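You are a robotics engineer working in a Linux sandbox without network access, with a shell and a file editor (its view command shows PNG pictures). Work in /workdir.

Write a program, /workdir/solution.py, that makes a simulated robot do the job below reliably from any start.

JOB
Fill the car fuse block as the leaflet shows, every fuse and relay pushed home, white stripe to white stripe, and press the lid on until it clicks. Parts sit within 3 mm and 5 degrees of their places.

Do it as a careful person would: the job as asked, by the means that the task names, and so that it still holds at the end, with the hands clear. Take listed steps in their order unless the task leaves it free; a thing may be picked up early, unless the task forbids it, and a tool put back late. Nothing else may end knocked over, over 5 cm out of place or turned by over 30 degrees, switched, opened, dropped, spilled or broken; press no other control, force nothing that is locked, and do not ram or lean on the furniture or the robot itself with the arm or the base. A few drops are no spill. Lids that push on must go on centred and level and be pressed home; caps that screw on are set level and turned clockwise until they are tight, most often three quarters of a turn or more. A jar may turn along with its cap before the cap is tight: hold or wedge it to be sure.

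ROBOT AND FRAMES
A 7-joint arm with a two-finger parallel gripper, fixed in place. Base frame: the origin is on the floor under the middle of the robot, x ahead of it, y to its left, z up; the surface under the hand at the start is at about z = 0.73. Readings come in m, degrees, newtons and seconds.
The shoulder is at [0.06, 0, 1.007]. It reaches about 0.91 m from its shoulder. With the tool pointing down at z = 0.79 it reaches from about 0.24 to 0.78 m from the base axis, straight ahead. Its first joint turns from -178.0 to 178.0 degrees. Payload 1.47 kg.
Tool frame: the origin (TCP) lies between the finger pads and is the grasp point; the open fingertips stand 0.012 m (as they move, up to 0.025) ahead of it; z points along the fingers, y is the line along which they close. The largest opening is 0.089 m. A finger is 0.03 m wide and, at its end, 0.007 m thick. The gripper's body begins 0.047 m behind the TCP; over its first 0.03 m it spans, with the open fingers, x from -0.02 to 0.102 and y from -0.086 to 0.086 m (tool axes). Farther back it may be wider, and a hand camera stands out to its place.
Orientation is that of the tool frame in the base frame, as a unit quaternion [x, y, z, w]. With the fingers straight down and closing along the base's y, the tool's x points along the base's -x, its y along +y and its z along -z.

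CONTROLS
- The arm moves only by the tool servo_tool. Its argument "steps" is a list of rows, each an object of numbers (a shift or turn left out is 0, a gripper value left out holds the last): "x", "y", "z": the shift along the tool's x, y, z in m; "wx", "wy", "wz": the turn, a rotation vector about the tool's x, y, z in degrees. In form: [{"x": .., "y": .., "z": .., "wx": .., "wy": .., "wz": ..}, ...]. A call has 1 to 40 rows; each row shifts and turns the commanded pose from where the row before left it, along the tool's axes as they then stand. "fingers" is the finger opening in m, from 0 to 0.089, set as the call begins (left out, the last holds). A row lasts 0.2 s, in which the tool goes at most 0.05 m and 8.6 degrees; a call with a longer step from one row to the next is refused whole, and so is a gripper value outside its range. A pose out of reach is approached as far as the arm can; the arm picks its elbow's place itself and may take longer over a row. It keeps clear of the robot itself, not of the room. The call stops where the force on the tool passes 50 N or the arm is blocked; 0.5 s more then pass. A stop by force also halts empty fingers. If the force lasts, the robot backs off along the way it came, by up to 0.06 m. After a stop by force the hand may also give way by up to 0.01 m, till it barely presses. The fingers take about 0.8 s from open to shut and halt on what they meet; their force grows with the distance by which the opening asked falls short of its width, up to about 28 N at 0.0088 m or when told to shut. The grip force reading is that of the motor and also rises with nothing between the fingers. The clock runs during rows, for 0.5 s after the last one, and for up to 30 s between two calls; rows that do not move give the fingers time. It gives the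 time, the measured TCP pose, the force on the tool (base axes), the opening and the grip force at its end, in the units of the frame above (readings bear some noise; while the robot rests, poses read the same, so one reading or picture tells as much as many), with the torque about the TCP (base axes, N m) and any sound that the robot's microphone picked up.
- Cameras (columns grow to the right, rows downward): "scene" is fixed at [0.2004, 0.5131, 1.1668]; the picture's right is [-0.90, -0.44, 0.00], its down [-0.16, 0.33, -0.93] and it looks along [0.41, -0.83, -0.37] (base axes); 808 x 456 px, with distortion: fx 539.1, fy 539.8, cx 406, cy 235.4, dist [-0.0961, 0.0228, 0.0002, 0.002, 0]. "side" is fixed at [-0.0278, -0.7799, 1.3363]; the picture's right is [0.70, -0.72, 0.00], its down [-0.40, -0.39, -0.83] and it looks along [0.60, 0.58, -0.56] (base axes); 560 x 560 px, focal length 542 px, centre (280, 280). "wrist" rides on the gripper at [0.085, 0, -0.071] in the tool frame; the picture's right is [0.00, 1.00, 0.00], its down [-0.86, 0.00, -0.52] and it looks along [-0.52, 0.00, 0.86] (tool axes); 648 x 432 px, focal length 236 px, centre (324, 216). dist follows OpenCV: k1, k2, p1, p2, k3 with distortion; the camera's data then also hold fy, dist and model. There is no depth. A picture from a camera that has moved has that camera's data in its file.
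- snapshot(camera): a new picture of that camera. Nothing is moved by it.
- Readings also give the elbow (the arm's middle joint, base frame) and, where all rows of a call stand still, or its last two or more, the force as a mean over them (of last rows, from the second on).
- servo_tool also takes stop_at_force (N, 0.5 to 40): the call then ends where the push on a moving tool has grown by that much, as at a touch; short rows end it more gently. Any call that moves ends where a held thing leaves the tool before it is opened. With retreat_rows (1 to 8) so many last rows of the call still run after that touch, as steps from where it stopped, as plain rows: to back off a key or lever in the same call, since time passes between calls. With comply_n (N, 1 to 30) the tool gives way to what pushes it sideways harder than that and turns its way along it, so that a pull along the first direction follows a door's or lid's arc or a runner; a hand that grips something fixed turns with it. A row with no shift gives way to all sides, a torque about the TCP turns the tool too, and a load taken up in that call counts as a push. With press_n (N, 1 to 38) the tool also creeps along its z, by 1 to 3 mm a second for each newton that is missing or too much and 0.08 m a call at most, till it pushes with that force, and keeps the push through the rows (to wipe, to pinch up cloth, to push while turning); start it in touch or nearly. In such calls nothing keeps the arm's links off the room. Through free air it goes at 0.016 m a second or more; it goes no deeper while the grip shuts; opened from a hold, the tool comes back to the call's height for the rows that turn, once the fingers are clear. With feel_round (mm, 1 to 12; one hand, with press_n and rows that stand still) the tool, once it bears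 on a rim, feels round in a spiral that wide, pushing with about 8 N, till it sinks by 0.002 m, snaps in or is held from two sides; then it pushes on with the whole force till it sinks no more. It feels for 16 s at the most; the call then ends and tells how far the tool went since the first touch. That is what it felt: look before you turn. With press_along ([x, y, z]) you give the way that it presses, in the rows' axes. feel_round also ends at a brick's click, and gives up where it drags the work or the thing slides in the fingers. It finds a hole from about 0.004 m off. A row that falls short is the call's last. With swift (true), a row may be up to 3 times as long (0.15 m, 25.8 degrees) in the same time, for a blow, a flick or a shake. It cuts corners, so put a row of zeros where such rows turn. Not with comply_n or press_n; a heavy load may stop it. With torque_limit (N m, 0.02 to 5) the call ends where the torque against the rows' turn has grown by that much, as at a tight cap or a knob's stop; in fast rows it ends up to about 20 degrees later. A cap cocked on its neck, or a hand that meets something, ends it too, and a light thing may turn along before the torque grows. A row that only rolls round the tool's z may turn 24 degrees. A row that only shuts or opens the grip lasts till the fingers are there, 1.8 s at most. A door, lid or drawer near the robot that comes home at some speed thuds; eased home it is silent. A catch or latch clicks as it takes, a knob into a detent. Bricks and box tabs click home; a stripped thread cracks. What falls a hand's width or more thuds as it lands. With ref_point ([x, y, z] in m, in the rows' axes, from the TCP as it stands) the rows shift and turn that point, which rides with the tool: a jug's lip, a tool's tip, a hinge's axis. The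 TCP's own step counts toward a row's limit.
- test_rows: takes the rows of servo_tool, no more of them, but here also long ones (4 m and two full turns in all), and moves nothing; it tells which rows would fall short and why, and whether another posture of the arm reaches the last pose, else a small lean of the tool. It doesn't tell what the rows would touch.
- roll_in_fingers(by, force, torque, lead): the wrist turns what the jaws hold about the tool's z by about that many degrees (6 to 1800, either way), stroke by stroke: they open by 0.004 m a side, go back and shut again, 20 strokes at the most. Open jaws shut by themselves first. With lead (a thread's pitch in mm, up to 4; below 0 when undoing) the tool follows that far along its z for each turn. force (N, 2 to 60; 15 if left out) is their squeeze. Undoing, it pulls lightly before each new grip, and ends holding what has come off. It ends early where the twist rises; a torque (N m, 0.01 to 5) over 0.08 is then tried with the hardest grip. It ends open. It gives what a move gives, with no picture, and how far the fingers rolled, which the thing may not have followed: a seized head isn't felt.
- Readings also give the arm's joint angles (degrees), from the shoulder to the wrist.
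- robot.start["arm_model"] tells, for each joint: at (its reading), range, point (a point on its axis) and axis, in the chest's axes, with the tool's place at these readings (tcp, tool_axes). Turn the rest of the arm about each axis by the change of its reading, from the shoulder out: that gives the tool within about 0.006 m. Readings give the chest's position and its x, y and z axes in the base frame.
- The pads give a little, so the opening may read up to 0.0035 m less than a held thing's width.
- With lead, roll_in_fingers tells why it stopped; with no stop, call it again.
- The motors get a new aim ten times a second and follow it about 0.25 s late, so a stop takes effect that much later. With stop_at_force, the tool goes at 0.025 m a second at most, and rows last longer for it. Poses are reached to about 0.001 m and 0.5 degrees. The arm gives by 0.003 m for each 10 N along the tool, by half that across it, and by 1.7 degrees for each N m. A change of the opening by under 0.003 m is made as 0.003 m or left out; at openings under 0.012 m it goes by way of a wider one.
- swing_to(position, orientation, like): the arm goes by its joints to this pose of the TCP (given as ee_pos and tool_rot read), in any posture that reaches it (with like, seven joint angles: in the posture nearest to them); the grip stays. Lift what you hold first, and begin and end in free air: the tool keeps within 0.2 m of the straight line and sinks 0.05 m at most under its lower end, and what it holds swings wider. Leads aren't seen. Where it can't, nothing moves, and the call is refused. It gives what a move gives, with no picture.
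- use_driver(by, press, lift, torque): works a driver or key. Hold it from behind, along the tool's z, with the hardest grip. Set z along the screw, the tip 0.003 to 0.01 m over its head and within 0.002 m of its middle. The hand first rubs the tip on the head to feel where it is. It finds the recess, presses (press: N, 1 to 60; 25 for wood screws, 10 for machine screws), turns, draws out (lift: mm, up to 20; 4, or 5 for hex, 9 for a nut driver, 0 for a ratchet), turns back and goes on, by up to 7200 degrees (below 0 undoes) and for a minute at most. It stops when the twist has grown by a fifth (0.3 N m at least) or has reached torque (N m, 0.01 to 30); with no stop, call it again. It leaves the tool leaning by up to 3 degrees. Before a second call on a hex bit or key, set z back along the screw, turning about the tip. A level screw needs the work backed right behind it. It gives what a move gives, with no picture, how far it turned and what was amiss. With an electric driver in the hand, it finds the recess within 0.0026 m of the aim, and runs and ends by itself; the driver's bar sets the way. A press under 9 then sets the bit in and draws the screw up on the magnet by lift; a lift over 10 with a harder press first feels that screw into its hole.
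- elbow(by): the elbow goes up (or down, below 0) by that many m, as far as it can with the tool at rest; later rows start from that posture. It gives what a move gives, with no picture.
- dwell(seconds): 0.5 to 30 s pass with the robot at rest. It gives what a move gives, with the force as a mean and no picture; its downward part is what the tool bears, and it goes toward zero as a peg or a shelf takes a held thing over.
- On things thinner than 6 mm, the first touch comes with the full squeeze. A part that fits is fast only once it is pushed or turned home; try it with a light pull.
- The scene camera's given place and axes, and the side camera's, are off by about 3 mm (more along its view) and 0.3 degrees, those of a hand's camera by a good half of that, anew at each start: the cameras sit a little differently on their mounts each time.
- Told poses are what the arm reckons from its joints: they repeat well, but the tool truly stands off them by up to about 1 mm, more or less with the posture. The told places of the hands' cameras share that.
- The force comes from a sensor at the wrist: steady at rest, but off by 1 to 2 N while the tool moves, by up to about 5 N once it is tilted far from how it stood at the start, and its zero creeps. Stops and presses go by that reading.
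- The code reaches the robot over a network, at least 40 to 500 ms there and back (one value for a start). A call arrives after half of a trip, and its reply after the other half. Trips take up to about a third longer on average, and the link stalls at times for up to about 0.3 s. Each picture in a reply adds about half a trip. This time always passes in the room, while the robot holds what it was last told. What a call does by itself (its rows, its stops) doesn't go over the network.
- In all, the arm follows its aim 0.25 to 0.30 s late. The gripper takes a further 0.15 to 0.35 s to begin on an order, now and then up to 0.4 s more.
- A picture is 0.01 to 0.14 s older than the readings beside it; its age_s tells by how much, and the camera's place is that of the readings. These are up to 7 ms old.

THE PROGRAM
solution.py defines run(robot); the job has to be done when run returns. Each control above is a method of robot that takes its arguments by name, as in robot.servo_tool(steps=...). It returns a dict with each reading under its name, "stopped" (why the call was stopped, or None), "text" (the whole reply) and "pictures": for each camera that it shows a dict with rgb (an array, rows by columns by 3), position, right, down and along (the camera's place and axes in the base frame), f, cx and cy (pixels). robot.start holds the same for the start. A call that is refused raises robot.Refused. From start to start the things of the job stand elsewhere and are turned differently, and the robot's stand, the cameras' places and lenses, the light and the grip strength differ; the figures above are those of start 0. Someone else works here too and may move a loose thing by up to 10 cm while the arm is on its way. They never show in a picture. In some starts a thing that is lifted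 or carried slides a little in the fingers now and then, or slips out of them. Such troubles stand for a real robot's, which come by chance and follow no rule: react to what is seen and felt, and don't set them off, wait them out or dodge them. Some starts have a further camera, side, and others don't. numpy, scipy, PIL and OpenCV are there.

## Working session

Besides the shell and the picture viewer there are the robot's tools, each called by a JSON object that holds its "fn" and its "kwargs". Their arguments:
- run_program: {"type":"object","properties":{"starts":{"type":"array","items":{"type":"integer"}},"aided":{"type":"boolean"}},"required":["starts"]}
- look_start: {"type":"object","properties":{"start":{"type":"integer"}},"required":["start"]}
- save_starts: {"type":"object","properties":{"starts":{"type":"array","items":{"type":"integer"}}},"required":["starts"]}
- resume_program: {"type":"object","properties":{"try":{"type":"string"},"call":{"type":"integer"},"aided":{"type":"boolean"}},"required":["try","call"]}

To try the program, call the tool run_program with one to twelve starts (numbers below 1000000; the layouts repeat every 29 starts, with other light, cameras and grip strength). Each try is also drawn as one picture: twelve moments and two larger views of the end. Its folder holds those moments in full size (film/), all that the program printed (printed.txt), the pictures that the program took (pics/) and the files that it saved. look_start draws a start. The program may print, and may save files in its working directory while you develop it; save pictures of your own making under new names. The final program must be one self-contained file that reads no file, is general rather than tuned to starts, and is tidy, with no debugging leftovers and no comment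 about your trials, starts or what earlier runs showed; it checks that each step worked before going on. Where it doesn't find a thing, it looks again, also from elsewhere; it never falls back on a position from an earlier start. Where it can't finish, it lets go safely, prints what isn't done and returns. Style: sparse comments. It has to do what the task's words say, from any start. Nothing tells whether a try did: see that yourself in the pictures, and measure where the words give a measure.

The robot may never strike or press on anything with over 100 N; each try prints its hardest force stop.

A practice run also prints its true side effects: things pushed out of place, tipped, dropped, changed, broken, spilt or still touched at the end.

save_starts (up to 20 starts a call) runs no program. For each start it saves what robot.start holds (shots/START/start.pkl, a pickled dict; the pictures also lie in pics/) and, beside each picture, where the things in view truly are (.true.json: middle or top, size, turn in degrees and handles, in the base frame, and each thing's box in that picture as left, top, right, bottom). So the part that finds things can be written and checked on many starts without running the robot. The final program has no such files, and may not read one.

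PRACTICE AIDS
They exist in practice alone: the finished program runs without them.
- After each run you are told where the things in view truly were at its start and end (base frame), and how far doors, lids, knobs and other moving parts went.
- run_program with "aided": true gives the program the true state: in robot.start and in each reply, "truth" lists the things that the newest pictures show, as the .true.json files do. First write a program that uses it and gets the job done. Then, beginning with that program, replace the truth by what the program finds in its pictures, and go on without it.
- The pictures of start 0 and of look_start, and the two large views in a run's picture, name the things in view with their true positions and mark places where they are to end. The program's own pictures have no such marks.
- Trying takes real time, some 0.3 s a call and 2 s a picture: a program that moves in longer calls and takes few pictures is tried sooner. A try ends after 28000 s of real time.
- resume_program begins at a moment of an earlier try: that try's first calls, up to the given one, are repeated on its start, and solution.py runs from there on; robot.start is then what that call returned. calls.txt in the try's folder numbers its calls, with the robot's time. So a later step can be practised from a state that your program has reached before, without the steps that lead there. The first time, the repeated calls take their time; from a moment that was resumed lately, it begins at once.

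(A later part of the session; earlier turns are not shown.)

```bash
cd /workdir && cat src/g_arm.py src/h_bench.py
```

```text
# ---------------------------------------------------------------- moving

TABLE_HEIGHT, TRAVEL_HEIGHT, CARRY_HEIGHT = 0.73, 0.095, 0.045
GIVE = 0.0006
BOW = (15, 30, 15, 30, 30, 40, 15)


class Snag(Exception):
    """A step did not go as planned."""


def rows_of(way):
    steps = [inv(a) @ b for a, b in zip(way, way[1:])]
    return [dict(zip(("x", "y", "z", "wx", "wy", "wz"), np.r_[t[:3, 3], np.degrees(rotvec(t[:3, :3]))].tolist()))
            for t in steps]


class Arm:
    """Moves the robot and keeps track of the pose it was last told to take."""

    def __init__(self, robot):
        self.robot, self.state, self.kin = robot, robot.start, Kinematics(robot.start)
        self.aim = self.tool
        self.ground = self.things = self.load = self.lost = None
        self.heard, self.dice = False, np.random.default_rng(0)

    @property
    def tool(self):
        return pose(self.state["ee_pos"], Rotation.from_quat(self.state["tool_rot"]).as_matrix())

    @property
    def joints(self):
        return np.array(self.state["joint angles"], float)

    @property
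    def width(self):
        return self.state["grip_width"]

    @property
    def force(self):
        return np.array(self.state.get("mean force", self.state["wrist_force"]), float)

    @property
    def fell_short(self):
        return "out of reach" in self.state["text"]

    def note(self, state):
        self.state = state
        if sounds := re.findall("snap|click|pop", str(state.get("heard"))):
            self.heard = sounds[-1] != "pop"
        if self.load and (self.width < 0.004 or "left the tool" in str(state["stopped"])):
            self.aim, self.lost, self.load = self.tool, self.load.moved(self.tool @ self.load.pose), None
            raise Snag("the part slipped out")

    def move(self, *legs, still=0, **options):
        """Goes straight through (pose, length of a row) legs; tells whether it got to the end."""
        way = [self.aim]
        for target, step in legs:
            distance, angle = gap(way[-1], target)
            way += list(between(way[-1], target, int(max(distance / step, angle / 8.4)) + 1))
        way += way[-1:] * still
        for i in range(0, len(way) - 1, 40):
            self.note(self.robot.servo_tool(steps=rows_of(way[i:i + 41]), **options))
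            if self.fell_short:
                self.aim = self.tool
                return False
            if self.state["stopped"]:
                path = np.concatenate([between(a, b, 30) for a, b in zip(way, way[1:])])
                self.aim = path[np.linalg.norm((path - self.tool)[:, :3, 3], axis=1).argmin()]
                if "measured" in self.state["stopped"] or not alike(self.aim, self.tool, 0.005, 3):
                    self.aim = self.tool
                return False
        self.aim = way[-1]
        return True

    def shift(self, by, step=0.02, **options):
        return self.move((shifted(self.aim, by), step), **options)

    def fingers(self, width):
        self.move(still=1, fingers=float(min(width, 0.089)))

    def bear(self, most, floor):
        """Presses down, giving way sideways, until a click, this force or this height; gives how far the hand sank."""
        top, zero = self.tool[2, 3], self.force
        down = 0.4 * unit((self.kin.shoulder - self.aim[:3, 3]) * [1, 1, 0]) - Z
        for _ in range(14):
            push = self.force - zero
            if self.heard or push[2] > most - 1 or self.tool[2, 3] < floor:
                break
            if not self.shift(GIVE * (np.clip(most - push[2], 3, 7) * down + push * [1, 1, 0]), 0.003):
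                break
        self.move((self.tool, 0.008))
        return top - self.tool[2, 3]

    def bodies(self, tool):
        """The hand and its load at a pose."""
        hand = Thing(Shape([(b, OTHER) for b in [*finger_boxes(self.width, FINGER), *HAND]], []), tool)
        return [hand, self.load.moved(tool @ self.load.pose)] if self.load else [hand]

    def outline(self):
        return np.vstack([apply(body.pose, body.shape.corners) for body in self.bodies(np.eye(4))])

    def raised(self, tool, height=TRAVEL_HEIGHT):
        """The pose over this one where the hand and its load are at least so high over the table."""
        return shifted(tool, max(0.0, height - min(map(self.ground.over, self.bodies(tool)))) * Z)

    def above(self, tool):
        """The pose over this one that clears everything. A load stays low, so as not to bounce far if it slips."""
        for height in np.arange(CARRY_HEIGHT, TRAVEL_HEIGHT, 0.01) if self.load else ():
            over = self.raised(tool, height)
            if clearance(*solids(self.bodies(over)), self.things(), 0.025).min() > 0.02:
                return over
        return self.raised(tool)

    def withdraw(self):
        """Backs out along the fingers and rises, in several goes if a joint is at its end."""
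        out = shifted(self.aim, 0.02 * way_out(self.aim))
        self.move((out, 0.007), (self.above(out), 0.025))
        for _ in range(8):
            if self.fell_short:
                self.move((self.above(self.aim @ pose(r=rot(Z, -self.joints[6] / 25))), 0.025))

    def route(self, target, long_way):
        """Poses round the base to a target, low over the table and clear of tall things."""
        (a, b), radii = self.kin.polar(np.array([self.aim[:3, 3], target[:3, 3]]))
        first, last = rot(Z, -a) @ self.aim[:3, :3], rot(Z, -b) @ target[:3, :3]
        axis = unit(np.cross(first[:, 2], last[:, 2]))
        lean = turn_between(axis, first[:, 2], last[:, 2])
        roll = turn_between(last[:, 2], rot(axis, lean) @ first[:, 0], last[:, 0])
        roll -= long_way * np.copysign(360, roll)
        s = np.linspace(0, 1, 61)
        turns = rot(Z, a + s * (b - a)) @ rot(axis, s * lean) @ first @ rot(Z, s * roll)
        places = np.linspace((a, radii[0], self.aim[2, 3]), (b, radii[1], target[2, 3]), len(s))
        tools = pose(self.kin.place(*places.T), turns)
        steps = np.max([gap(*pair) for pair in zip(tools, tools[1:])], 0)
        way = []
        for tool in tools[::int(np.clip(1 / np.max(steps / (0.035, 8) + 1e-9), 2, 60))][1:]:
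            crowding = max(0, 0.02 - self.ground.room(apply(tool, self.outline())).min())
            way.append(self.above(shifted(tool, crowding * unit((self.kin.shoulder - tool[:3, 3]) * [1, 1, 0]))))
        way = np.array(way + [target])
        way[:-1, 2, 3] = ndimage.maximum_filter1d(way[:, 2, 3], 3)[:-1]
        return way

    def travel(self, target):
        """Goes to the pose over a target, in a posture from which the arm can come down to it."""
        hover, options = self.above(target), {} if self.load else {"fingers": WIDE}
        for long_way in (False, True):
            way = self.route(hover, long_way)
            if "short" not in self.robot.test_rows(steps=rows_of([self.aim, *way, target]))["text"]:
                if not self.move(*((tool, 0.045) for tool in way), still=2, **options):
                    break
                strain = self.kin.strain(self.joints[None]) - self.kin.postures(hover[None])[1]
                if alike(hover, self.tool, 0.002, 2) and (self.load or strain < 0.17):
                    return
                break
        self.move((self.raised(self.aim), 0.025))
        self.swing(self.raised(hover))
        self.move(still=2, **options)

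    def safe(self, way):
        """Whether joint moves through these postures keep the hand high, near its ends and off tall things."""
        postures = np.concatenate([np.linspace(a, b, 25) for a, b in zip(way, way[1:])])
        tools = self.kin.forward(postures)
        path, points = tools[:, :3, 3], apply_all(tools, self.outline())
        bearing = self.kin.polar(path)[0]
        rooms = [points[..., 2].min(1) - TABLE_HEIGHT - TRAVEL_HEIGHT + 0.01,
                 self.kin.polar(points)[1].min(1) - 0.2,
                 (30 - np.abs(bearing - bearing.clip(*sorted(bearing[[0, -1]])))) / 100,
                 self.kin.leeway(postures)[1] - 0.115]
        if self.ground:
            rooms.append(self.ground.room(points).min(1))
        return all(room.min() >= min(0, room[0] - 0.005, room[-1] - 0.005) for room in rooms)

    def detour(self, now, goal, narrowest):
        """A safe way through the joints to a goal, sought among ever wider bows."""
        for spread in np.linspace(narrowest, 1, 1500) ** 0.5:
            stops = now + np.sort(self.dice.random((2, 1)), 0) * (goal - now)
            stops += spread * (self.dice.normal(0, BOW) + self.dice.normal(0, BOW, (2, 7)) / 2)
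            way = [now, *stops.clip(self.kin.low + 4, self.kin.high - 4), goal] if spread else [now, goal]
            if self.safe(way):
                return way
        raise Snag("the arm finds no way")

    def stages(self, a, b):
        """Postures from a to b, so close that the tool goes nearly straight between them."""
        path = self.kin.forward(np.linspace(a, b, 9))[:, :3, 3]
        straight = np.abs(path - np.linspace(path[0], path[-1], 9)).max() < 0.1
        level = path[[0, -1], 2].min() - path[:, 2].min() < 0.03
        if straight and level and not (self.load and np.abs(b - a).max() > 30):
            return [b]
        return self.stages(a, (a + b) / 2) + self.stages((a + b) / 2, b)

    def swing(self, target):
        (goal,), (cost,) = self.kin.postures(target[None], self.joints)
        for narrowest in (0, 0, 0.1, 0.2, 0.4, 0.6, 0.8) if np.isfinite(cost) else ():
            way = self.detour(self.joints, goal, narrowest)
            steps = [q for a, b in zip(way, way[1:]) for q in self.stages(a, b)]
            with contextlib.suppress(self.robot.Refused):
                if all(self.swing_joints(self.kin.forward(q), q) for q in steps[:-1]):
                    return self.swing_joints(target, goal)
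        raise Snag("a pose is out of reach")

    def swing_joints(self, target, posture):
        """Swings to a pose; tells whether the arm took the posture that was meant."""
        self.note(self.robot.swing_to(position=target[:3, 3].tolist(), like=posture.tolist(),
                                      orientation=Rotation.from_matrix(target[:3, :3]).as_quat().tolist()))
        self.aim = target
        if gap(target, self.tool)[0] > 0.006:
            self.aim = self.tool
            raise Snag("the arm was held up")
        return np.abs(self.joints - posture).max() < 10


# ---------------------------------------------------------------- keeping track of the table

LEAFLET = [(RELAY_ROW, (GREY, BLACK, BLACK, PURPLE)),
           (FUSE_ROWS[0], (GREEN, RED, YELLOW, ORANGE)),
           (FUSE_ROWS[1], (YELLOW, ORANGE, BLUE, GREEN))]
SURE = {FUSE_BLOCK: 0.25, BOARD: 0.25, LID: 0.16}
STILL_THERE = {FUSE_BLOCK: 0.42, BOARD: 0.47, LID: 0.14}


class Bench:
    """What is where on the table, as the wrist camera last showed it."""

    def __init__(self, arm):
        self.arm, self.kin, arm.things = arm, arm.kin, self.things
        self.large, self.loose, self.seated, self.doubts = {}, [], {}, []
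        self.z, self.eye, self.looks, self.closed = TABLE_HEIGHT, None, 0, False

    def socket(self, row, column):
        return self.large[FUSE_BLOCK].pose @ pose(np.array([COLUMNS[column], LEAFLET[row][0], BLOCK_TOP]) * MM)

    def things(self, *but):
        for place, part in self.seated.items():
            part.pose = self.socket(*place)
        return [t for t in [*self.large.values(), *self.seated.values(), *self.loose] if t not in but]

    def missing(self):
        wanted = Counter(colour for _, colours in LEAFLET for colour in colours)
        return list((wanted - Counter(t.colour for t in self.things())).elements())

    def due(self):
        """The empty sockets of the row that is next on the leaflet."""
        empty = [place for place in np.ndindex(len(LEAFLET), len(COLUMNS)) if place not in self.seated]
        return [place for place in empty if place[0] == empty[0][0]]

    def seats(self, part):
        """Where a part or the lid may go now."""
        if part.shape is LID:
            return [] if self.due() else [shifted(self.large[FUSE_BLOCK].pose, LEDGE * MM * Z)]
        return [self.socket(row, column) for row, column in self.due() if LEAFLET[row][1][column] == part.colour]

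    def add(self, part):
        if part.shape is LID:
            self.large[LID] = part
        else:
            self.loose.append(part)

    def remove(self, part):
        if part.shape is LID:
            del self.large[LID]
        else:
            self.loose.remove(part)

    def mislay(self, part):
        """Notes a part that has come down somewhere under this pose."""
        self.doubts.append(part.middle)
        if part.shape is LID:
            self.add(part.moved(pose(np.r_[part.middle[:2], self.z], rot(Z, turn_between(Z, X, part.pose[:3, 0])))))

    def mark_seated(self, part, seat):
        if part.shape is LID:
            part.pose, self.closed = seat, True
        else:
            self.remove(part)
            self.seated[min(self.due(), key=lambda place: gap(self.socket(*place), seat)[0])] = part

    def picture(self):
        return self.arm.robot.snapshot(camera="wrist")["pictures"]["wrist"]

    def look(self):
        view, load = self.eye.develop(self.picture(), self.arm.width), self.arm.load
        return view.behind([load.moved(self.tool_of(view) @ load.pose)] if load else [])

    def tool_of(self, view):
        return view.camera @ inv(self.eye.mount)

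    def face(self, point, side, offset, height, lean):
        """Brings the camera over a point, offset to one side of it as far as the arm reaches."""
        bearing, radius = self.kin.polar(point)
        outward, turn = rot(Z, bearing) @ X, rot(Z, bearing + side + 180) @ DOWN @ rot(Y, lean)
        camera = np.r_[point[:2], self.z + height] + offset * rot(Z, side) @ outward
        backs = np.arange(0, 0.3, 0.02) * (1 if radius > 0.45 else -1)
        tools = pose(camera - backs[:, None] * outward, rot(np.cross(outward, Z), backs * 150) @ turn)
        tools = tools @ pose(-MOUNT[:3, 3])
        good = self.kin.postures(tools)[1] < 0.4
        if self.arm.ground:
            good &= self.arm.ground.room(apply_all(tools, self.arm.outline())).min(1) > 0
        for name, other in self.arm.robot.start["pictures"].items():
            if name != "wrist":
                good &= np.linalg.norm(tools[:, :2, 3] - other["position"][:2], axis=1) > 0.22
        with contextlib.suppress(Snag):
            if good.any():
                (self.arm.travel if self.arm.ground else self.arm.swing)(tools[good][0])
                return True
        return False

    def look_round(self, point, sides=None, offset=0.09, height=0.18):
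        self.looks += 1
        if sides is None:
            sides = np.array([-115, 0, 115]) + (0, 30, -30)[self.looks % 3]
        sides = sorted(sides, reverse=bool(self.arm.joints[6] < 0))
        return [self.look() for side in sides if self.face(point, side, offset, height, 10)]

    def overview(self, bearing):
        return [self.picture()] if self.face(self.kin.place(bearing, 0.53, 0), 0, 0, 0.42, 31) else []

    def survey(self):
        """Finds the block, the board, the lid, the bare table and the parts."""
        scene = self.arm.robot.start["pictures"]["scene"]
        at, along = np.array(scene["position"]), np.array(scene["along"])
        bearing = self.kin.polar(at + along * (self.z - at[2]) / along[2])[0]
        pictures = [p for turn in (-25, 0, 25) for p in self.overview(bearing + turn)]
        self.eye = Eye(pictures or [self.picture()])
        for turn in (0, -55, 55, -85, 85, -115, 115):
            pictures += self.overview(bearing + turn) if turn else []
            views = [self.eye.develop(p, WIDE) for p in pictures]
            for shape in SURE.keys() - self.large.keys():
                thing, score = find_large(views, shape, self.kin.place(bearing + turn, 0.6, 0), 0.6, self.z)
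                if score > SURE[shape]:
                    self.large[shape] = thing
            if len(self.large) == len(SURE):
                break
        else:
            raise Snag("the block, the board and the lid were not all found")
        lid, block, board = (self.large[shape] for shape in (LID, FUSE_BLOCK, BOARD))
        views += self.locate(lid) + self.locate(block)
        self.arm.ground = Ground(self.kin, views, self.things(), self.z)
        ring = self.look_round(board.middle, range(-150, 151, 60), 0.13, 0.19)
        board.pose = fit(ring, BOARD.edges, board.pose[None], (5, 3, 2, 1.5, 1.5), LEVEL)[0][0]
        self.z = board.pose[2, 3]
        self.arm.ground = Ground(self.kin, views + ring, self.things(), self.z)
        self.loose = find_parts(ring, self.missing(), self.things(), board.middle, 0.25, self.arm.ground)

    def locate(self, thing):
        """Finds the block, board or lid anew round where it was."""
        others = self.things(thing)
        for height in (0.25, 0.36):
            if views := self.look_round(thing.middle, (-50, 50), -0.03, height):
                found, score = find_large(views, thing.shape, thing.middle, height - 0.1, self.z)
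                found = found if score > 0.8 * SURE[thing.shape] else None
                if thing.shape is LID and not (found and apart(found, others) > -0.008):
                    ring = self.look_round(thing.middle, None, 0.12, 0.24)
                    found = find_perched_lid(ring or views, others, thing.middle, self.z)
                if found:
                    thing.pose = found.pose
                    return views
        raise Snag("the block, board or lid is not to be seen")

    def recount(self, point, radius=0.06):
        """Finds the parts round a point anew, and any that are missing nearby."""
        self.doubts = [p for p in self.doubts if np.linalg.norm((p - point)[:2]) > 0.8 * radius]
        if views := self.look_round(point):
            self.track(views)
            before = [part for part in self.loose if np.linalg.norm((part.middle - point)[:2]) < radius]
            self.loose = [part for part in self.loose if part not in before]
            for part in find_parts(views, self.missing(), self.things(), point, 0.17, self.arm.ground):
                part.trusted = any(np.linalg.norm(part.middle - t.middle) < 0.002 for t in before)
                self.loose.append(part)
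                if np.linalg.norm((part.middle - point)[:2]) > radius:
                    self.doubts.append(part.middle)

    def search(self, colour):
        """Seeks a missing part: where pictures from high up show its colour, then all over the table."""
        middle = (self.large[FUSE_BLOCK].middle + self.large[BOARD].middle) / 2
        views = [self.eye.develop(picture, self.arm.width).behind(self.things())
                 for turn in (-40, -13, 13, 40) for picture in self.overview(self.kin.polar(middle)[0] + turn)]
        grid = lattice(middle, 0.6, 0.005, self.z + np.array([0.005, 0.015, 0.03, 0.045]))
        in_reach = (self.arm.ground.room(grid) > 0) & (np.abs(self.kin.polar(grid)[1] - 0.61) < 0.28)
        votes = vote(views, colour, grid, 1) * in_reach
        votes = ndimage.gaussian_filter(votes.max(0), 1.5)
        votes -= ndimage.gaussian_filter(votes, 6)
        bare = self.arm.ground.bare
        hints = grid[0].reshape(-1, 3)[np.argsort(-votes, None)[:min(200, (votes > 0.15).sum())]]
        sweep = bare[np.argsort(np.linalg.norm(bare - middle, axis=1))]
        for points, spacing, most in ((hints, 0.08, 4), ([self.large[BOARD].middle, *sweep], 0.2, 10)):
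            seen = []
            for point in points:
                if colour not in self.missing() or len(seen) == most:
                    break
                if all(np.linalg.norm(point - p) > spacing for p in seen):
                    seen.append(point)
                    self.recount(point)

    def track(self, views):
        """Follows the block, the board and the lid in new pictures; tells whether they are where they were."""
        unmoved = True
        for thing in list(self.large.values()):
            clear = [view.behind(self.things(thing)) for view in views
                     if np.linalg.norm(ray := view.camera[:3, 3] - thing.middle) < min(0.3, 2 * ray[2])]
            if not clear or seen_part(clear, thing.shape, thing.pose[None])[0] < (0.25 if thing.shape is LID else 0.14):
                continue
            before, riders = thing.pose, [part for part in self.loose if self.arm.ground.over(part) > 0.006
                                          and apart(part, [thing]) < 0.004]
            guesses = before[None] if thing.shape is LID else before @ SHUFFLES
            poses, score = fit(clear, thing.shape.edges, guesses, (4, 3, 2, 1.5, 1.5), FLAT)
            score[np.linalg.norm((poses - before)[:, :3, 3], axis=1) > 0.0035] *= 0.8
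            blur = 0.013 * min(np.linalg.norm(view.camera[:3, 3] - thing.middle) for view in clear)
            if score.max() < STILL_THERE[thing.shape]:
                if not thing.trusted:
                    self.locate(thing)
                    thing.trusted, unmoved = alike(before, thing.pose, 0.004, 2), False
            elif not alike(before, poses[score.argmax()], blur, 2):
                thing.pose = poses[score.argmax()]
            for part in riders:
                part.pose = thing.pose @ inv(before) @ part.pose
            if gap(before, thing.pose)[0] > 0.01:
                self.doubts += [part.middle for part in self.loose if apart(part, [thing, thing.moved(before)]) < 0.01]
        return unmoved

    def went_along(self, thing, step):
        """Whether a new picture shows a thing moved by this step rather than where it was."""
        view = self.look().behind(self.things(thing))
        guesses = np.concatenate([thing.pose @ SHUFFLES, step @ thing.pose @ SHUFFLES])
        return fit([view], thing.shape.edges, guesses, (5, 3, 2, 1.5), SHIFT)[1].argmax() >= len(SHUFFLES)

    def sight(self, view, part):
        """A part's pose, trimmed to a new picture; None if it is not there."""
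        cuts = close_ups([view], part.middle, part.colour, self.things(part))
        if not cuts or compare(cuts, part)[2] < 250:
            return part.pose
        trimmed = part.moved(fit(cuts, part.shape.edges, part.pose[None], (3, 2, 1.5, 1.5), FLAT, hold=1)[0][0])
        near = alike(part.pose, trimmed.pose, 0.003, 7)
        return trimmed.pose if near and edge_score(cuts, trimmed) + 0.3 * compare(cuts, trimmed)[1] > 0.55 else None

    def audit(self, view, point):
        """Notes the parts that a picture misses; tells whether all is as expected round a point."""
        unmoved = self.track([view])
        for part in self.loose:
            if not part.trusted and self.sight(view, part) is None:
                near = np.linalg.norm(part.middle - point) < 0.05
                if near or compare(close_ups([view], part.middle, part.colour, self.things(part)), part)[1] < 0.3:
                    self.doubts.append(part.middle)
                    unmoved &= not near
        return unmoved
```

```bash
cd /workdir && tmp/G 052_start600015 "MOVE|SNAG" 160 | tail -8; tail -12 runs/052_start600015/log.txt | cut -c1-220; echo ======; tmp/G 052_start29 "MOVE|SNAG" 170 | tail -50
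```

```text
655:MOVE slot 1.91 <yellow [420.9 495.2 733. ] t87 y12> lean 47,-40 w29 g0.45 -> [472.7 334.2 753.3]
675:MOVE seat 0.11 <yellow [472.7 334.2 757.9] t0 y135> lean 0,0 w9 g0.06 -> [677.3 272.5 770. ]
703:MOVE rest 4.03 <orange [528.7 391.5 742. ] t87 y-149> lean 3,0 w34 g1.08 -> [370.8 478.7 733.7]
728:MOVE slot 1.72 <orange [371.6 482.6 733. ] t87 y-20> lean 57,-30 w29 g0.44 -> [472.7 334.2 753.3]
751:MOVE seat 0.11 <orange [472.7 334.2 757.9] t0 y-45> lean 0,0 w9 g0.06 -> [657.2 235.6 770. ]
781:MOVE drag 4.37 <green [556.4 447.5 742. ] t87 y48> lean 0,0 w0 g0.00 -> [574.2 429.3 741.8]
796:MOVE rest 3.45 <green [571.6 434.6 742. ] t87 y45> lean 3,0 w34 g0.50 -> [370.8 478.7 733.7]
819:SNAG the part slipped out
   1425.8 comes_free<take  [571.4 434.7 778.8] F [-0.9 -0.2 -0.5] w 34.0  
   1427.1 take<perform  [571.4 434.5 800.1] F [-0.9  0.  -0.5] w 34.0  
   1430.7 travel<carry  [368.4 474.5 800.6] F [-0.9 -0.2 -0.4] w 34.3  [ 61  30  -5 104   3  45  87]
   pic 104 look<carry
 held <green [368.5 474.4 778. ] t90 y-33> [('green maxi fuse', [0.368, 0.475, 0.778], -33.0, 89, [0.774, 0.783])]
   1433.7 travel<face  [435.2 408.8 894.3] F [-0.8 -0.3 -0.5] w 34.3  [ 57  17  -7 109  -8  49  66]
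   pic 105 look<look_round
 held <green [439.4 407.8 872. ] t90 y-11> [('green maxi fuse', [0.439, 0.408, 0.872], -11.0, 89, [0.865, 0.88])]
   1436.3 travel<face  [482.1 360.6 894.6] F [-1.4  0.  -0.7] w 0.0 stopped in row 7: the held thing left the tool; the commande [ 42  16  -1 109   0  48   8] heard: thud
SNAG the part slipped out
LOCATE <board [536.3 390.4 741.3] t0 y-45> [1.1 0.8 0. ][0.  0.  0.1]
REPLACE rest 2.87 <green [571.7 434.5 742.1] t87 y45> lean 3,0 w34 g0.50 -> [370.8 478.7 733.7]
======
550:MOVE slot 1.76 <orange [441.9 -17.2 733.3] t87 y-33> lean 57,-30 w29 g0.44 -> [522.5 -46.4 753.5]
570:MOVE seat 0.11 <orange [522.5 -46.4 758.1] t0 y-90> lean 0,0 w9 g0.06 -> [594.5 -309.7 770. ]
574:SNAG things have moved
583:MOVE rest 2.94 <blue [731.5 -14.6 736.4] t100 y65> lean 1,10 w29 g0.26 -> [625.8 130.6 734. ]
601:MOVE slot 1.71 <blue [621.3 129.5 734. ] t90 y-77> lean 60,-30 w29 g0.37 -> [578.4 -46.6 753.5]
624:MOVE seat 0.11 <blue [578.4 -46.6 758.1] t0 y-90> lean 0,0 w9 g0.06 -> [634.1 -323.7 770. ]
653:MOVE rest 3.12 <green [737.9 -110.5 733.3] t87 y-135> lean 7,10 w29 g0.43 -> [625.8 130.6 734. ]
672:MOVE slot 1.76 <green [621.3 129.5 734. ] t90 y-77> lean 60,-30 w29 g0.37 -> [578.4 -46.6 753.5]
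695:MOVE seat 0.17 <green [578.4 -46.6 758.1] t0 y-90> lean 0,0 w9 g0.06 -> [673.7 -337.6 770. ]
737:MOVE rest 3.60 <orange [522.8 -46.1 770.5] t180 y-91> lean -30,60 w29 g0.44 -> [300. -495. 734.]
757:MOVE slot 2.03 <orange [304.1 -492.9 734. ] t90 y-63> lean 40,-50 w29 g0.51 -> [578.2 -106.6 753.5]
778:MOVE seat 0.11 <orange [578.2 -106.6 758.1] t0 y-90> lean 0,0 w9 g0.06 -> [594.5 -309.7 770. ]
820:SNAG the part does not click home
829:MOVE seat 0.11 <orange [597.3 -309.3 773.8] t0 y-20> lean 0,0 w9 g0.06 -> [594.5 -309.7 770. ]
875:SNAG the part does not click home
884:MOVE push <orange [594.9 -310.3 773.7] t1 y160>
901:SNAG the part does not click home
910:MOVE seat 0.41 <orange [595. -310.6 774.2] t2 y-20> lean -2,0 w9 g0.06 -> [594.5 -309.7 770. ]
951:SNAG the part does not click home
960:MOVE push <orange [596.1 -309.8 773.2] t0 y160>
981:SNAG the part does not click home
993:MOVE seat 0.71 <orange [591.6 -308.7 774.1] t1 y160> lean 1,0 w9 g0.06 -> [594.5 -309.7 770. ]
1032:SNAG the part does not click home
1041:MOVE seat 1.01 <orange [595.4 -309.9 773.9] t1 y160> lean -1,0 w9 g0.06 -> [594.5 -309.7 770. ]
1082:SNAG the part does not click home
1091:MOVE push <orange [595.6 -310.3 773.9] t1 y-20>
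1109:SNAG the part does not click home
1121:MOVE slot 1.16 <orange [589.6 -309. 773.6] t1 y-20> lean 1,0 w9 g0.06 -> [578.4 -46.6 753.5]
1140:MOVE seat 0.11 <orange [578.4 -46.6 758.1] t0 y90> lean 0,0 w9 g0.06 -> [594.5 -309.7 770. ]
1184:SNAG the part does not click home
1196:MOVE seat 1.31 <orange [594.7 -309.8 773.9] t1 y160> lean -1,0 w9 g0.06 -> [594.5 -309.7 770. ]
1237:SNAG the part does not click home
1246:MOVE slot 1.46 <orange [596.5 -309.5 773.7] t1 y160> lean 1,0 w9 g0.06 -> [578.4 -46.6 753.5]
1251:SNAG the fingers met something on the way down
1260:MOVE seat 1.70 <orange [596.2 -310. 774.3] t1 y-19> lean 1,0 w9 g0.06 -> [594.5 -309.7 770. ]
1300:SNAG the part does not click home
1309:MOVE hole 1.75 <orange [594. -309.9 774.1] t2 y161> lean 2,0 w9 g0.06 -> [634.7 11.1 753.5]
1341:MOVE seat 0.16 <orange [635.1 9.5 758.1] t0 y-135> lean 0,0 w9 g0.06 -> [594.5 -309.7 770. ]
1388:SNAG the part does not click home
1397:MOVE push <orange [592.7 -310.8 773.9] t2 y-19>
1413:SNAG the part does not click home
1422:MOVE slot 1.85 <orange [592.6 -311.6 774. ] t2 y161> lean 2,0 w9 g0.06 -> [578.4 -46.6 753.5]
1444:MOVE seat 0.46 <orange [578.4 -46.6 758.1] t0 y90> lean 0,0 w9 g0.06 -> [594. -307.2 770. ]
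1492:SNAG the part does not click home
1501:MOVE seat 2.00 <orange [596.4 -307.6 773.8] t1 y-20> lean 1,0 w9 g0.06 -> [594. -307.2 770. ]
1542:SNAG the part does not click home
1552:MOVE hole 2.06 <orange [595.5 -308.8 773.8] t1 y161> lean 1,0 w9 g0.06 -> [634.7 11.1 753.5]
1579:MOVE stand 4.17 <orange [636. 13.5 762.3] t134 y38> lean 55,10 w9 g0.25 -> [625.8 130.6 744.1]
1601:MOVE seat 1.36 <orange [621.3 129.5 744.1] t90 y145> lean 70,-20 w9 g0.26 -> [594.3 -307.1 770. ]
1605:SNAG things have moved
```

```bash
cd /workdir && cat src/f_plan.py; cat exp/dev.py
```

```text
# ---------------------------------------------------------------- planning

FINGER = [(15, 0, 7.5, 0, 42), (9, 0, 14, 8, 42), (13, 3, 24, 38, 62)]
HAND = np.array([box((-22, 33), 55, (-47, -110)), box(13, 86, (-40, -100)), box((-57, 0), 35, (-85, -123)),
                 box((30, 103), 24, (-66, -80)), box((30, 115), 24, (-80, -104)), box(42, 55, (-110, -165)),
                 box(48, 48, (-165, -330))])
GRIP = np.dtype([("hold", float, (4, 4)), ("width", float), ("opening", float), ("cost", float), ("turn", int)])
SKEWS = ([np.eye(3)] + [rot(axis, a) for axis in (X, Y) for a in (-6, 6)]
         + [rot(axis, a) for axis in (X, Z, unit(X + Z), unit(X - Z)) for a in (-24, -12, 12, 24)])


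def make_grips(body, axis, turns, step):
    """Grips across one axis of a box, for these attitudes of the tool in the box's frame."""
    ticks = [[body[:, k].mean()] if k == axis else np.arange(body[0, k] + MM / 2, body[1, k], MM) for k in range(3)]
    plane = np.array(list(itertools.product(*ticks)))
    grips = [np.zeros(0, GRIP)]
    for turn in turns:
        p, side = plane @ turn, np.abs(turn[axis]) * (body[1, axis] - body[0, axis]) / 2
        depths = np.arange(p[:, 2].max() + side[2] + 3 * MM, p[:, 2].min(), -step * MM)
        x, z = (a.reshape(-1, 1) for a in np.meshgrid(p[:, 0].mean() + np.arange(-20, 21, 4) * MM, depths))
        held = (np.abs(p[:, 0] - x) + side[0] < 0.014) & (p[:, 2] + side[2] < z - MM)
        enough = held.sum(1) >= 12
        x, z, held = x[enough, 0], z[enough, 0], held[enough]
        area = held.sum(1)
        centre = held @ p / area[:, None]
        each = np.zeros(len(area), GRIP)
        each["width"] = 2 * side[1]
        each["opening"] = 2 * (side[1] + np.abs(held * (p[:, 1] - centre[:, 1:2])).max(1)) + 0.006
        each["hold"] = pose(np.c_[x, centre[:, 1], z - fingertip(2 * side[1])] @ turn.T, turn)
        each["cost"] = 12 / area + 8 * np.linalg.norm(centre - p.mean(0), axis=1) + 5 * np.abs(x - centre[:, 0])
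        each["turn"] = hash(turn.round(3).tobytes())
        grips.append(each)
    return np.concatenate(grips)


def attitudes(axis, step):
    """The tool's turns round a closing line along this axis."""
    y, z = np.eye(3)[axis], Y if axis == 2 else -Z
    first = np.c_[np.cross(y, z), y, z]
    return np.array([first @ rot(Z, flip) @ rot(Y, a) for flip in (0, 180) for a in range(0, 360, step)])


GRIPS = {shape: np.concatenate([make_grips(shape.body, k, attitudes(k, 10), step) for k, step in enumerate(steps)])
         for shape, steps in ((FUSE, (1.2, 3)), (RELAY, (3, 3)), (LID, (3, 3)))}


def rough_grips(part, skews=SKEWS, steep=0.72):
    """Grips that may sit askew or end to end: good enough to lay a part elsewhere."""
    body, blades = part.shape.solids
    whole = np.array([blades[0], np.r_[blades[1, :2], body[1, 2]]])
    grips = []
    for axis, skew in itertools.product(range(3), skews):
        turns = attitudes(axis, 15) @ skew
        tools = part.pose[:3, :3] @ turns
        turns = turns[(tools[:, 2, 2] < -steep) & (np.abs(tools[:, 2, 1]) < abs(part.pose[2, axis]) + 0.15)]
        grips.append(make_grips(whole if axis == 2 else body, axis, turns, 1.2 if part.shape is FUSE else 3))
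        grips[-1]["cost"] += 2 * np.linalg.norm(rotvec(skew))
    return np.concatenate(grips)


def touches(kin, thing, point):
    """Ways to set the shut fingertips on a point of a thing, given as grips."""
    across = rot(Z, kin.polar(point)[0]) @ Y
    leans = np.repeat([0, 10, 20, 35, 50], 24)
    each = np.arange(len(leans))
    heading = turn_between(Z, X, thing.pose[:3, np.abs(thing.pose[2, :3]).argmin()])
    turns = rot(across, -leans) @ rot(Z, heading + 15 * each) @ DOWN
    tips = np.c_[-np.tanh(turns[:, 2, :2] * 30) * [0.015, 0.006], np.full(len(each), fingertip(0))]
    grips = np.zeros(len(each), GRIP)
    grips["hold"] = inv(thing.pose) @ pose(point, turns) @ pose(-tips)
    grips["cost"], grips["turn"] = leans / 60, each
    return grips


def way_out(tools):
    """The steepest way up that keeps the pads in their planes."""
    return unit(Z - tools[..., 2:3, 1] * tools[..., :3, 1])


Move = namedtuple("Move", "cost part grip target kind")
NO_MOVE = Move(np.inf, None, None, None, None)


def cheapest(moves):
    return min(moves, key=lambda move: move.cost, default=NO_MOVE)


class Planner:
    """Chooses how to take a part and where to put it, by the risk of each way."""

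    def __init__(self, kin, ground):
        self.kin, self.ground, self.reach, self.shunned, self.tried = kin, ground, {}, [], []

    def weariness(self, part, kind):
        """The cost of doing once more what was already tried at this place."""
        return 0.3 * sum(k == kind and np.linalg.norm(at - part.middle) < 0.015 for k, at in self.tried)

    def reach_cost(self, at, middle, grips):
        turns, first, which = np.unique(grips["turn"], return_index=True, return_inverse=True)
        tools = pose(apply(at, middle), at[:3, :3] @ grips["hold"][first, :3, :3]) @ pose([0, 0, -0.02])
        keys = [np.rint(t[:3] * [30, 30, 30, 300]).astype(int).tobytes() for t in tools]
        if new := [i for i, key in enumerate(keys) if key not in self.reach]:
            low, high = (self.kin.postures(shifted(tools[new], lift * Z))[1] for lift in (0, 0.09))
            self.reach.update(zip((keys[i] for i in new), np.maximum(low, high)))
        return np.array([self.reach[key] for key in keys])[which]

    def risk(self, part, grips, others, straddle=False):
        """The cost of having the hand at each grip of a part, among these other things."""
        cost = np.full(len(grips), np.inf)
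        tools = part.pose @ grips["hold"]
        fingers = np.array(finger_boxes(0, FINGER))
        boxes = np.concatenate([fingers, HAND])
        halves, n = np.diff(boxes, axis=1)[:, 0] / 2, len(fingers)
        centres = np.tile(boxes.mean(1), (len(grips), 1, 1))
        centres[:, :n, 1] += np.sign(centres[:, :n, 1]) * grips["opening"][:, None] / 2
        centres[:, :n, 2] += (fingertip(grips["width"]) - fingertip(0))[:, None]
        up = tools[:, None, 2]
        low = (centres * up[..., :3] - halves * np.abs(up[..., :3])).sum(-1) + up[..., 3] - self.ground.z
        least, scale = np.repeat([[0.4, 1.2], [5, 4]], [n, len(HAND)], 0).T * MM
        keep = np.flatnonzero((low > least + 0.4 * MM).all(1) & (tools[:, 2, 2] < -0.3))
        if len(keep):
            cost[keep] = self.reach_cost(part.pose, part.shape.middle, grips[keep])
            keep = keep[np.isfinite(cost[keep])]
        if not len(keep):
            return cost
        frames = tools[keep, None] @ pose(centres[keep])
        halves = np.tile(halves, (len(keep), 1))
        near = [t for t in others if np.linalg.norm(t.middle - part.middle) < (0.4 if t.colour == OTHER else 0.2)]
        free = low[keep] + MM
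        for lift in (0, 0.015):
            lifted = shifted(frames, lift * way_out(frames)).reshape(-1, 4, 4)
            free = np.minimum(free, clearance(lifted, halves, near, 0.02).reshape(free.shape))
            if straddle:
                free = np.minimum(free, clearance(lifted, halves, [part], 0.02).reshape(free.shape) + MM)
        wall = self.ground.room(apply_all(tools[keep], np.vstack([corners(b) for b in boxes]))).min(1)
        clear = (free > least).all(1) & (wall > 0)
        cost[keep] += np.where(clear, np.exp(((least - free) / scale).max(1).clip(None, 0)), np.inf)
        for failed in self.shunned:
            if np.linalg.norm(apply(failed, 0.02 * Z) - part.middle) < 0.03:
                cost += 0.4 * np.exp(-((tools - failed)[:, :3, :3] ** 2).sum((1, 2)) / 2)
        return cost

    def best(self, part, grips, costs, targets, others, bound=np.inf):
        """The cheapest move to one of the targets, each of them (cost, pose, kind)."""
        best = NO_MOVE._replace(cost=bound)
        for extra, target, kind in sorted(targets, key=lambda t: t[0]):
            lean = np.arccos(-(target[2, :3] @ grips["hold"][:, :3, 2].T).clip(-1, 1))
            total = costs + extra + self.weariness(part, kind)
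            total += np.where(lean < 0.55, 2.5 * lean, np.inf) if kind == "seat" else 0.1 * lean
            keep = np.flatnonzero(total < best.cost)
            if len(keep):
                total = total[keep] + self.risk(part.moved(target), grips[keep], others)
                best = cheapest([best, Move(total.min(), part, grips[keep[total.argmin()]], target, kind)])
        return best if best.part else NO_MOVE

    def spots(self, part, others, room):
        """A few bare places on the table, well within reach and clear of other things."""
        points = self.ground.bare[::3]
        bearing, radius = self.kin.polar(points)
        free = clearance(pose(points), np.tile([0, 0, 0.1], (len(points), 1)), others, room)
        cost = np.linalg.norm(points - part.middle, axis=1) + 30 * (room - free) + 60 * (radius - 0.56) ** 2
        cost += np.maximum(0, bearing + 35 - self.kin.polar(np.r_[POST, 0])[0]) / 20
        cost[free < room - 0.04] = np.inf
        for _ in range(2):
            if np.isfinite(cost).any():
                spot = points[cost.argmin()]
                cost[np.linalg.norm(points - spot, axis=1) < 0.12] = np.inf
                yield spot, self.kin.polar(spot)[0]

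    def seats(self, part, sockets):
        """A relay goes straight in only from upright, where its stripe shows from above; the lid only from level."""
        turns = (0,) if part.shape is RELAY else (0, 180)
        cost = np.inf if part.pose[2, 2] < {FUSE: -1, RELAY: 0.7, LID: 0.9999}[part.shape] else 0
        return [(cost, socket @ pose(r=rot(Z, a)), "seat") for socket in sockets for a in turns]

    def stands(self, part, board, seats, others):
        """Places where a part stands upright, so that it can be taken again from above."""
        if part.shape is RELAY:
            return [(1 + 0.1 * i, pose(spot + 0.012 * Z, rot(Z, bearing + a)), "stand")
                    for i, (spot, bearing) in enumerate(self.spots(part, others, 0.08)) for a in range(0, 360, 30)]
        grips = GRIPS[FUSE][GRIPS[FUSE]["hold"][:, 2, 2] < -0.9]
        grips = grips[grips["cost"] < 0.15]
        onward = (np.min([self.risk(part.moved(seat), grips, others) for _, seat, _ in seats], 0)
                  + 2.5 * np.arccos(-grips["hold"][:, 2, 2].clip(-1, 1)))
        places = ([(1, x, y, 0, "slot") for x in SLOTS for y in RAILS]
                  + [(1.5, HOLE, y, a, "hole") for y in RAILS for a in (45, -45)])
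        targets = []
        for cost, x, y, a, kind in places:
            there = part.moved(board.pose @ pose(np.array([x, y, BOARD_TOP]) * MM, rot(Z, a)))
            if apart(there, [t for t in others if t is not board]) > 0.004:
                cost += (self.risk(there, grips, others) + onward).min()
                targets += [(cost, there.pose @ pose(r=rot(Z, flip)), kind) for flip in (0, 180)]
        return targets

    def rests(self, part, others):
        """Free places on the table where a part can lie or, failing that, stand on end."""
        if part.shape is LID:
            return [(1 + 0.1 * i, pose(spot, rot(Z, bearing + a)), "rest")
                    for i, (spot, bearing) in enumerate(self.spots(part, others, 0.17)) for a in range(0, 360, 45)]
        sides = pose(r=[*rot(Y, -90) @ rot(Z, (90, -90, 0, 180)), rot(Y, 180)])
        sides = shifted(sides, (np.abs(sides[:, 2, :3]) @ np.ptp(part.shape.body, axis=0))[:, None] / 2 * Z)
        kinds = [(2.5, "rest")] * (2 if part.shape is FUSE else 4) + [(3.8, "stand")] * 3
        return [(cost + 0.1 * i + abs(a) / 300, pose(spot, rot(Z, bearing + a)) @ side @ pose(-part.shape.middle), kind)
                for i, (spot, bearing) in enumerate(self.spots(part, others, 0.09))
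                for a in (0, 45, -45, 90, -90, 135, -135, 180) for side, (cost, kind) in zip(sides, kinds)]

    def slides(self, part, board, others, turns, distances):
        """Places that a part can slide to, rated by how well it could be gripped there."""
        def free(thing):
            return apart(thing.moved(shifted(thing.pose, 0.002 * Z)), others)

        def effort(thing, grips):
            return np.min(grips["cost"] + self.risk(thing, grips, others), initial=3)

        lying = [*laid_flat(part, self.ground.z)[:2], part]
        plain = [(grips := rough_grips(t, SKEWS[:1], 0.85))[grips["cost"] < 0.7] for t in lying]
        tight, now = min(free(part), 0) - 0.4 * MM, effort(part, plain[-1])
        for heading, turn, far in itertools.product(range(0, 360, 15), turns, distances):
            slide = np.r_[far * rot(Z, heading) @ board.pose[:3, 0], 0, 0, np.radians(turn)]
            if all(free(part.moved(nudged(part.pose, s * slide))) > tight for s in (1, 0.5, 0.25, 0.75, 0.1)):
                ends = zip((t.moved(nudged(t.pose, slide)) for t in lying), plain)
                end, grips = next(pair for pair in ends if free(pair[0]) > tight)
                if plausible(end, others, self.ground) and self.ground.room(end.middle) > 0.03:
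                    then = effort(end, grips)
                    yield 3.3 + 6 * far + then + 2 * (then > now - 0.2), nudged(part.pose, slide), "drag"

    def drag(self, part, board, others):
        """The best way to slide a part under the fingertips to where it can be gripped."""
        up = np.abs(part.pose[2, :3]).argmax()
        top = part.middle + part.pose[:3, up] * np.sign(part.pose[2, up]) * np.ptp(part.shape.body[:, up]) / 2
        grips = np.concatenate([touches(self.kin, part, top + side * part.pose[:3, k])
                                for k in range(3) if k != up for side in (0.003, -0.003)])
        costs = grips["cost"] + self.risk(part, grips, others)
        grips, costs = grips[np.isfinite(costs)], costs[np.isfinite(costs)]
        askew = wrap(4 * turn_between(Z, part.pose[:3, (up + 1) % 3], board.pose[:3, 0])) / 4
        move = self.best(part, grips, costs, self.slides(part, board, others, (0, askew), (0.015, 0.03, 0.05)), others)
        if move.cost > 5 and len(grips):
            bolder = self.slides(part, board, others, (0, -60, 60), (0.025, 0.06, 0.11))
            move = cheapest([move, self.best(part, grips, costs, bolder, others)])
        return move

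    def plan(self, part, seats, board, others):
        """The next move for a part on its way to one of these seats; with none, a move out of the way."""
        seats, grips, lid = self.seats(part, seats), GRIPS[part.shape], part.shape is LID
        pushes = [Move(2 * self.weariness(part, "push"), part, None, seat, "push") for _, seat, _ in seats
                  if alike(part.pose, shifted(seat, np.clip((part.pose - seat)[2, 3], 0, 0.009) * Z), 0.0025, 8)]
        costs = grips["cost"] + self.risk(part, grips, others, straddle=lid)
        grips, costs = grips[np.isfinite(costs)], costs[np.isfinite(costs)]
        move = cheapest([*pushes, self.best(part, grips, costs, seats, others)])
        if move.cost > 1.2 and len(grips) and seats and not lid:
            stands = self.stands(part, board, seats, others)
            move = cheapest([move, self.best(part, grips, costs, stands, others, move.cost)])
        if move.cost > (1 if lid else 2.6):
            rests = self.rests(part, others)
            move = cheapest([move, self.best(part, grips, costs, rests, others, move.cost)])
            if move.cost > 3.2 and not lid:
                grips = rough_grips(part)
                costs = grips["cost"] + self.risk(part, grips, others, straddle=True)
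                move = cheapest([move, self.best(part, grips, costs, rests, others, move.cost)])
        if move.cost > 4.2 and not lid and part.pose[2, 2] > -0.7:
            move = cheapest([move, self.drag(part, board, others)])
        loose = [t for t in others if t.colour != OTHER]
        covered = min(apart(part.moved(shifted(part.pose, lift * Z)), loose) for lift in (0.005, 0.012)) < -0.002
        return move._replace(cost=move.cost + 1.5 * covered)

    def choose(self, bench):
        """The best move for a part that is due, or else for one that is in its way."""
        board, moves = bench.large[BOARD], {}
        for part in sorted(filter(bench.seats, [*bench.loose, bench.large[LID]]), key=lambda t: -t.pose[2, 2]):
            moves[part] = self.plan(part, bench.seats(part), board, bench.things(part))
            if moves[part].cost < 2:
                break
        best = cheapest(moves.values())
        for part in moves if best.cost > 3.4 else ():
            far = {t: np.linalg.norm(t.middle - part.middle) for t in bench.loose if t not in moves}
            near = [t for t in far if far[t] < 0.07]
            if near and self.plan(part, bench.seats(part), board, bench.things(part, *near)).cost < best.cost - 0.4:
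                aside = [self.plan(t, [], board, bench.things(t)) for t in near]
                aside = [m._replace(cost=m.cost + 40 * far[m.part]) for m in aside if m.cost < best.cost]
                if aside:
                    return cheapest(aside)
        return best

    def place(self, part, grip, bench):
        """The best place for a part that is already in the fingers, away from what is in doubt."""
        targets, others = self.seats(part, bench.seats(part)), bench.things()
        if targets and part.shape is not LID:
            targets += self.stands(part, bench.large[BOARD], targets, others)
        targets = [target for target in targets + self.rests(part, others)
                   if all(np.linalg.norm(target[1][:3, 3] - point) > 0.05 for point in bench.doubts)]
        return self.best(part, np.array([grip]), np.zeros(1), targets, others)


# DEV ONLY
import pickle,sys,time,os
np.set_printoptions(precision=1,suppress=True,linewidth=200)
LOG=open('log.txt','w'); PICS=[]; TRUTH=[]
def log(*a): print(*a,file=LOG,flush=True)
def tilt(t): return np.degrees(np.arccos(np.clip(t[2,2],-1,1)))
def yaw(t): return np.degrees(np.arctan2(t[1,0],t[0,0]))
def bboxc(th):
    c=th.shape.corners; return apply(th.pose,(c.min(0)+c.max(0))/2)
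def name(t): return {FUSE_BLOCK:'block',BOARD:'board',LID:'lid'}.get(t.shape) or NAMES[t.colour]
Thing.__repr__=lambda t:f"<{name(t)} {bboxc(t)*1000} t{tilt(t.pose):.0f} y{yaw(t.pose):.0f}>"
LIMIT=[4000,22]; SNAGS=[]
class Halt(BaseException): pass
class Spy:
    def __init__(s,r): s.r=r; s.start=r.start; s.Refused=r.Refused; s.w=.0888
    def __getattr__(s,n):
        def call(**k):
            f=sys._getframe(1); st=[]
            while f and len(st)<4:
                if f.f_code.co_name not in('move','swing_joints','picture','<listcomp>','shift','traced'): st.append(f.f_code.co_name)
                f=f.f_back
            st='<'.join(st[:2])
            try: r=getattr(s.r,n)(**k)
            except s.r.Refused as e: log('   REFUSED',n,st,e); raise
            if n=='snapshot':
                p=dict(r['pictures'][k['camera']]); p['rgb']=None; p['w']=s.w; p['truth']=r.get('truth'); PICS.append(p); log('   pic',len(PICS),st); TRUTH[:]=r.get('truth') or []
            elif n=='test_rows':
                if 'short' in r['text']: log('   test',len(k['steps']),re.sub(r'\(1 is at the shoulder\)|would fall short: [^(]*','',r['text'])[:80])
            else:
                if r['time_s']>LIMIT[0] or len(SNAGS)>LIMIT[1]: raise Halt()
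                s.w=r['grip_width']; o={a:(round(b,4) if isinstance(b,float) else b) for a,b in k.items() if a not in('steps','position','orientation','like','press_along')}
                log('  ',r['time_s'],st,o or '',np.array(r['ee_pos'])*1000,'F',np.array(r.get('mean force',r['wrist_force'])),'w %.1f'%(s.w*1000),(r['stopped'] or '')[:60],np.array(r['joint angles']).astype(int) if st.startswith(('swing','travel')) else '',*[l for l in r['text'].split('\n') if l.startswith(('heard','the tool went'))],*['FELLSHORT '+l[47:110] for l in r['text'].split('\n') if l.startswith('out of reach')])
            return r
        return call
def truth(word,near=None):
    return [(t['name'],t['centre'],t['yaw'],t['tilt'],t['foot_top_z']) for t in TRUTH if word in t['name'] and (near is None or np.linalg.norm(np.array(t['centre'])[:2]-near[:2])<.06)]
def lean(T): return int(round(np.degrees(np.arccos(np.clip(-T[2,2],-1,1)))*(1 if T[2,0]>-.01 else -1)))
def d6(T): return f"{T[:3,3]*1000}{np.degrees(rotvec(T[:3,:3]))}"
def mv(m): return f'push {m.part}' if m.kind=='push' else f"{m.kind} {m.cost:.2f} {m.part} lean {lean(m.part.pose@m.grip['hold'])},{lean(m.target@m.grip['hold'])} w{m.grip['width']*1000:.0f} g{m.grip['cost']:.2f} -> {m.target[:3,3]*1000}" if m.part else 'NO MOVE'
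def hook(cls,n,pre=None,post=None):
    f=getattr(cls,n)
    def traced(*a,**k):
        x=pre(*a) if pre else None
        r=f(*a,**k)
        if post: post(r,x,*a)
        return r
    setattr(cls,n,traced)
def _snag(s,m): Exception.__init__(s,m); m.startswith('no move br') or log('SNAG',m) or SNAGS.append(m)
Snag.__init__=_snag
hook(Job,'perform',lambda s,m,*a:log('MOVE',mv(m)))
hook(Planner,'place',None,lambda r,x,*a:log('REPLACE',mv(r)))
hook(Job,'lower',None,lambda r,x,*a:log('   short %.1f'%(r*1000)))
def _g(r,x,s):
    if s.arm.load: log(' held',s.arm.load.moved(s.tool_of(r)@s.arm.load.pose),truth(name(s.arm.load),s.arm.aim[:3,3]))
hook(Bench,'look',None,_g)
hook(Bench,'recount',lambda s,*a:list(s.loose),lambda r,x,s,*a:log('RECOUNT',a[0]*1000,'old',[t for t in x if t not in s.loose],'new',[t for t in s.loose if t not in x],'missing',[NAMES[c] for c in s.missing()]))
hook(Bench,'locate',lambda s,t:t.pose,lambda r,x,s,t:log('LOCATE',t,d6(inv(x)@t.pose)))
hook(Bench,'survey',None,lambda r,x,s:log('SURVEY',s.z,s.things(),s.missing()))
hook(Bench,'sight',None,lambda r,x,s,v,p:r is None and log(' unsighted',p,'pic',len(PICS)))
hook(Bench,'track',lambda s,v:{t:t.pose for t in s.large.values()},lambda r,x,s,v:[log(' tracked',t,d6(inv(p)@t.pose)) for t,p in x.items() if gap(p,t.pose)[0]>.0018])
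def verdict(robot):
    T={}
    for cam in ('wrist',):
        for t in robot.snapshot(camera=cam).get('truth') or []: T[t['name'],tuple(t['centre'])]=t
    T=list(T.values()); blk=[t for t in T if t['name']=='car fuse block']
    if not blk: return 'NO TRUTH'
    B=pose(blk[0]['centre'],rot(Z,blk[0]['yaw'])); bad=[]
    for r,(y,cols) in enumerate(LEAFLET):
        for x,c in zip(COLUMNS,cols):
            p=apply(B,np.array([x,y,25 if r else 27])*MM)
            ok=[t for t in T if NAMES[c] in t['name'].split() and np.linalg.norm(t['centre']-p)<.0026 and abs(wrap((t['yaw']-blk[0]['yaw']-180)*(2 if r else 1)))<5]
            if not ok: bad.append((r,NAMES[c]))
    if not [t for t in T if 'lid' in t['name'] and np.linalg.norm(t['centre']-apply(B,.04*Z))<.0015 and t['centre'][2]<.7905]: bad.append('lid')
    return f'BAD {bad}' if bad else 'ALL GOOD'
_run=run
def run(robot):
    try: _run(Spy(robot)); print(verdict(robot),dict(Counter(SNAGS)))
    except Halt: print('HALTED',dict(Counter(SNAGS)))
    finally: pickle.dump(PICS,open('pics.pkl','wb'))
```

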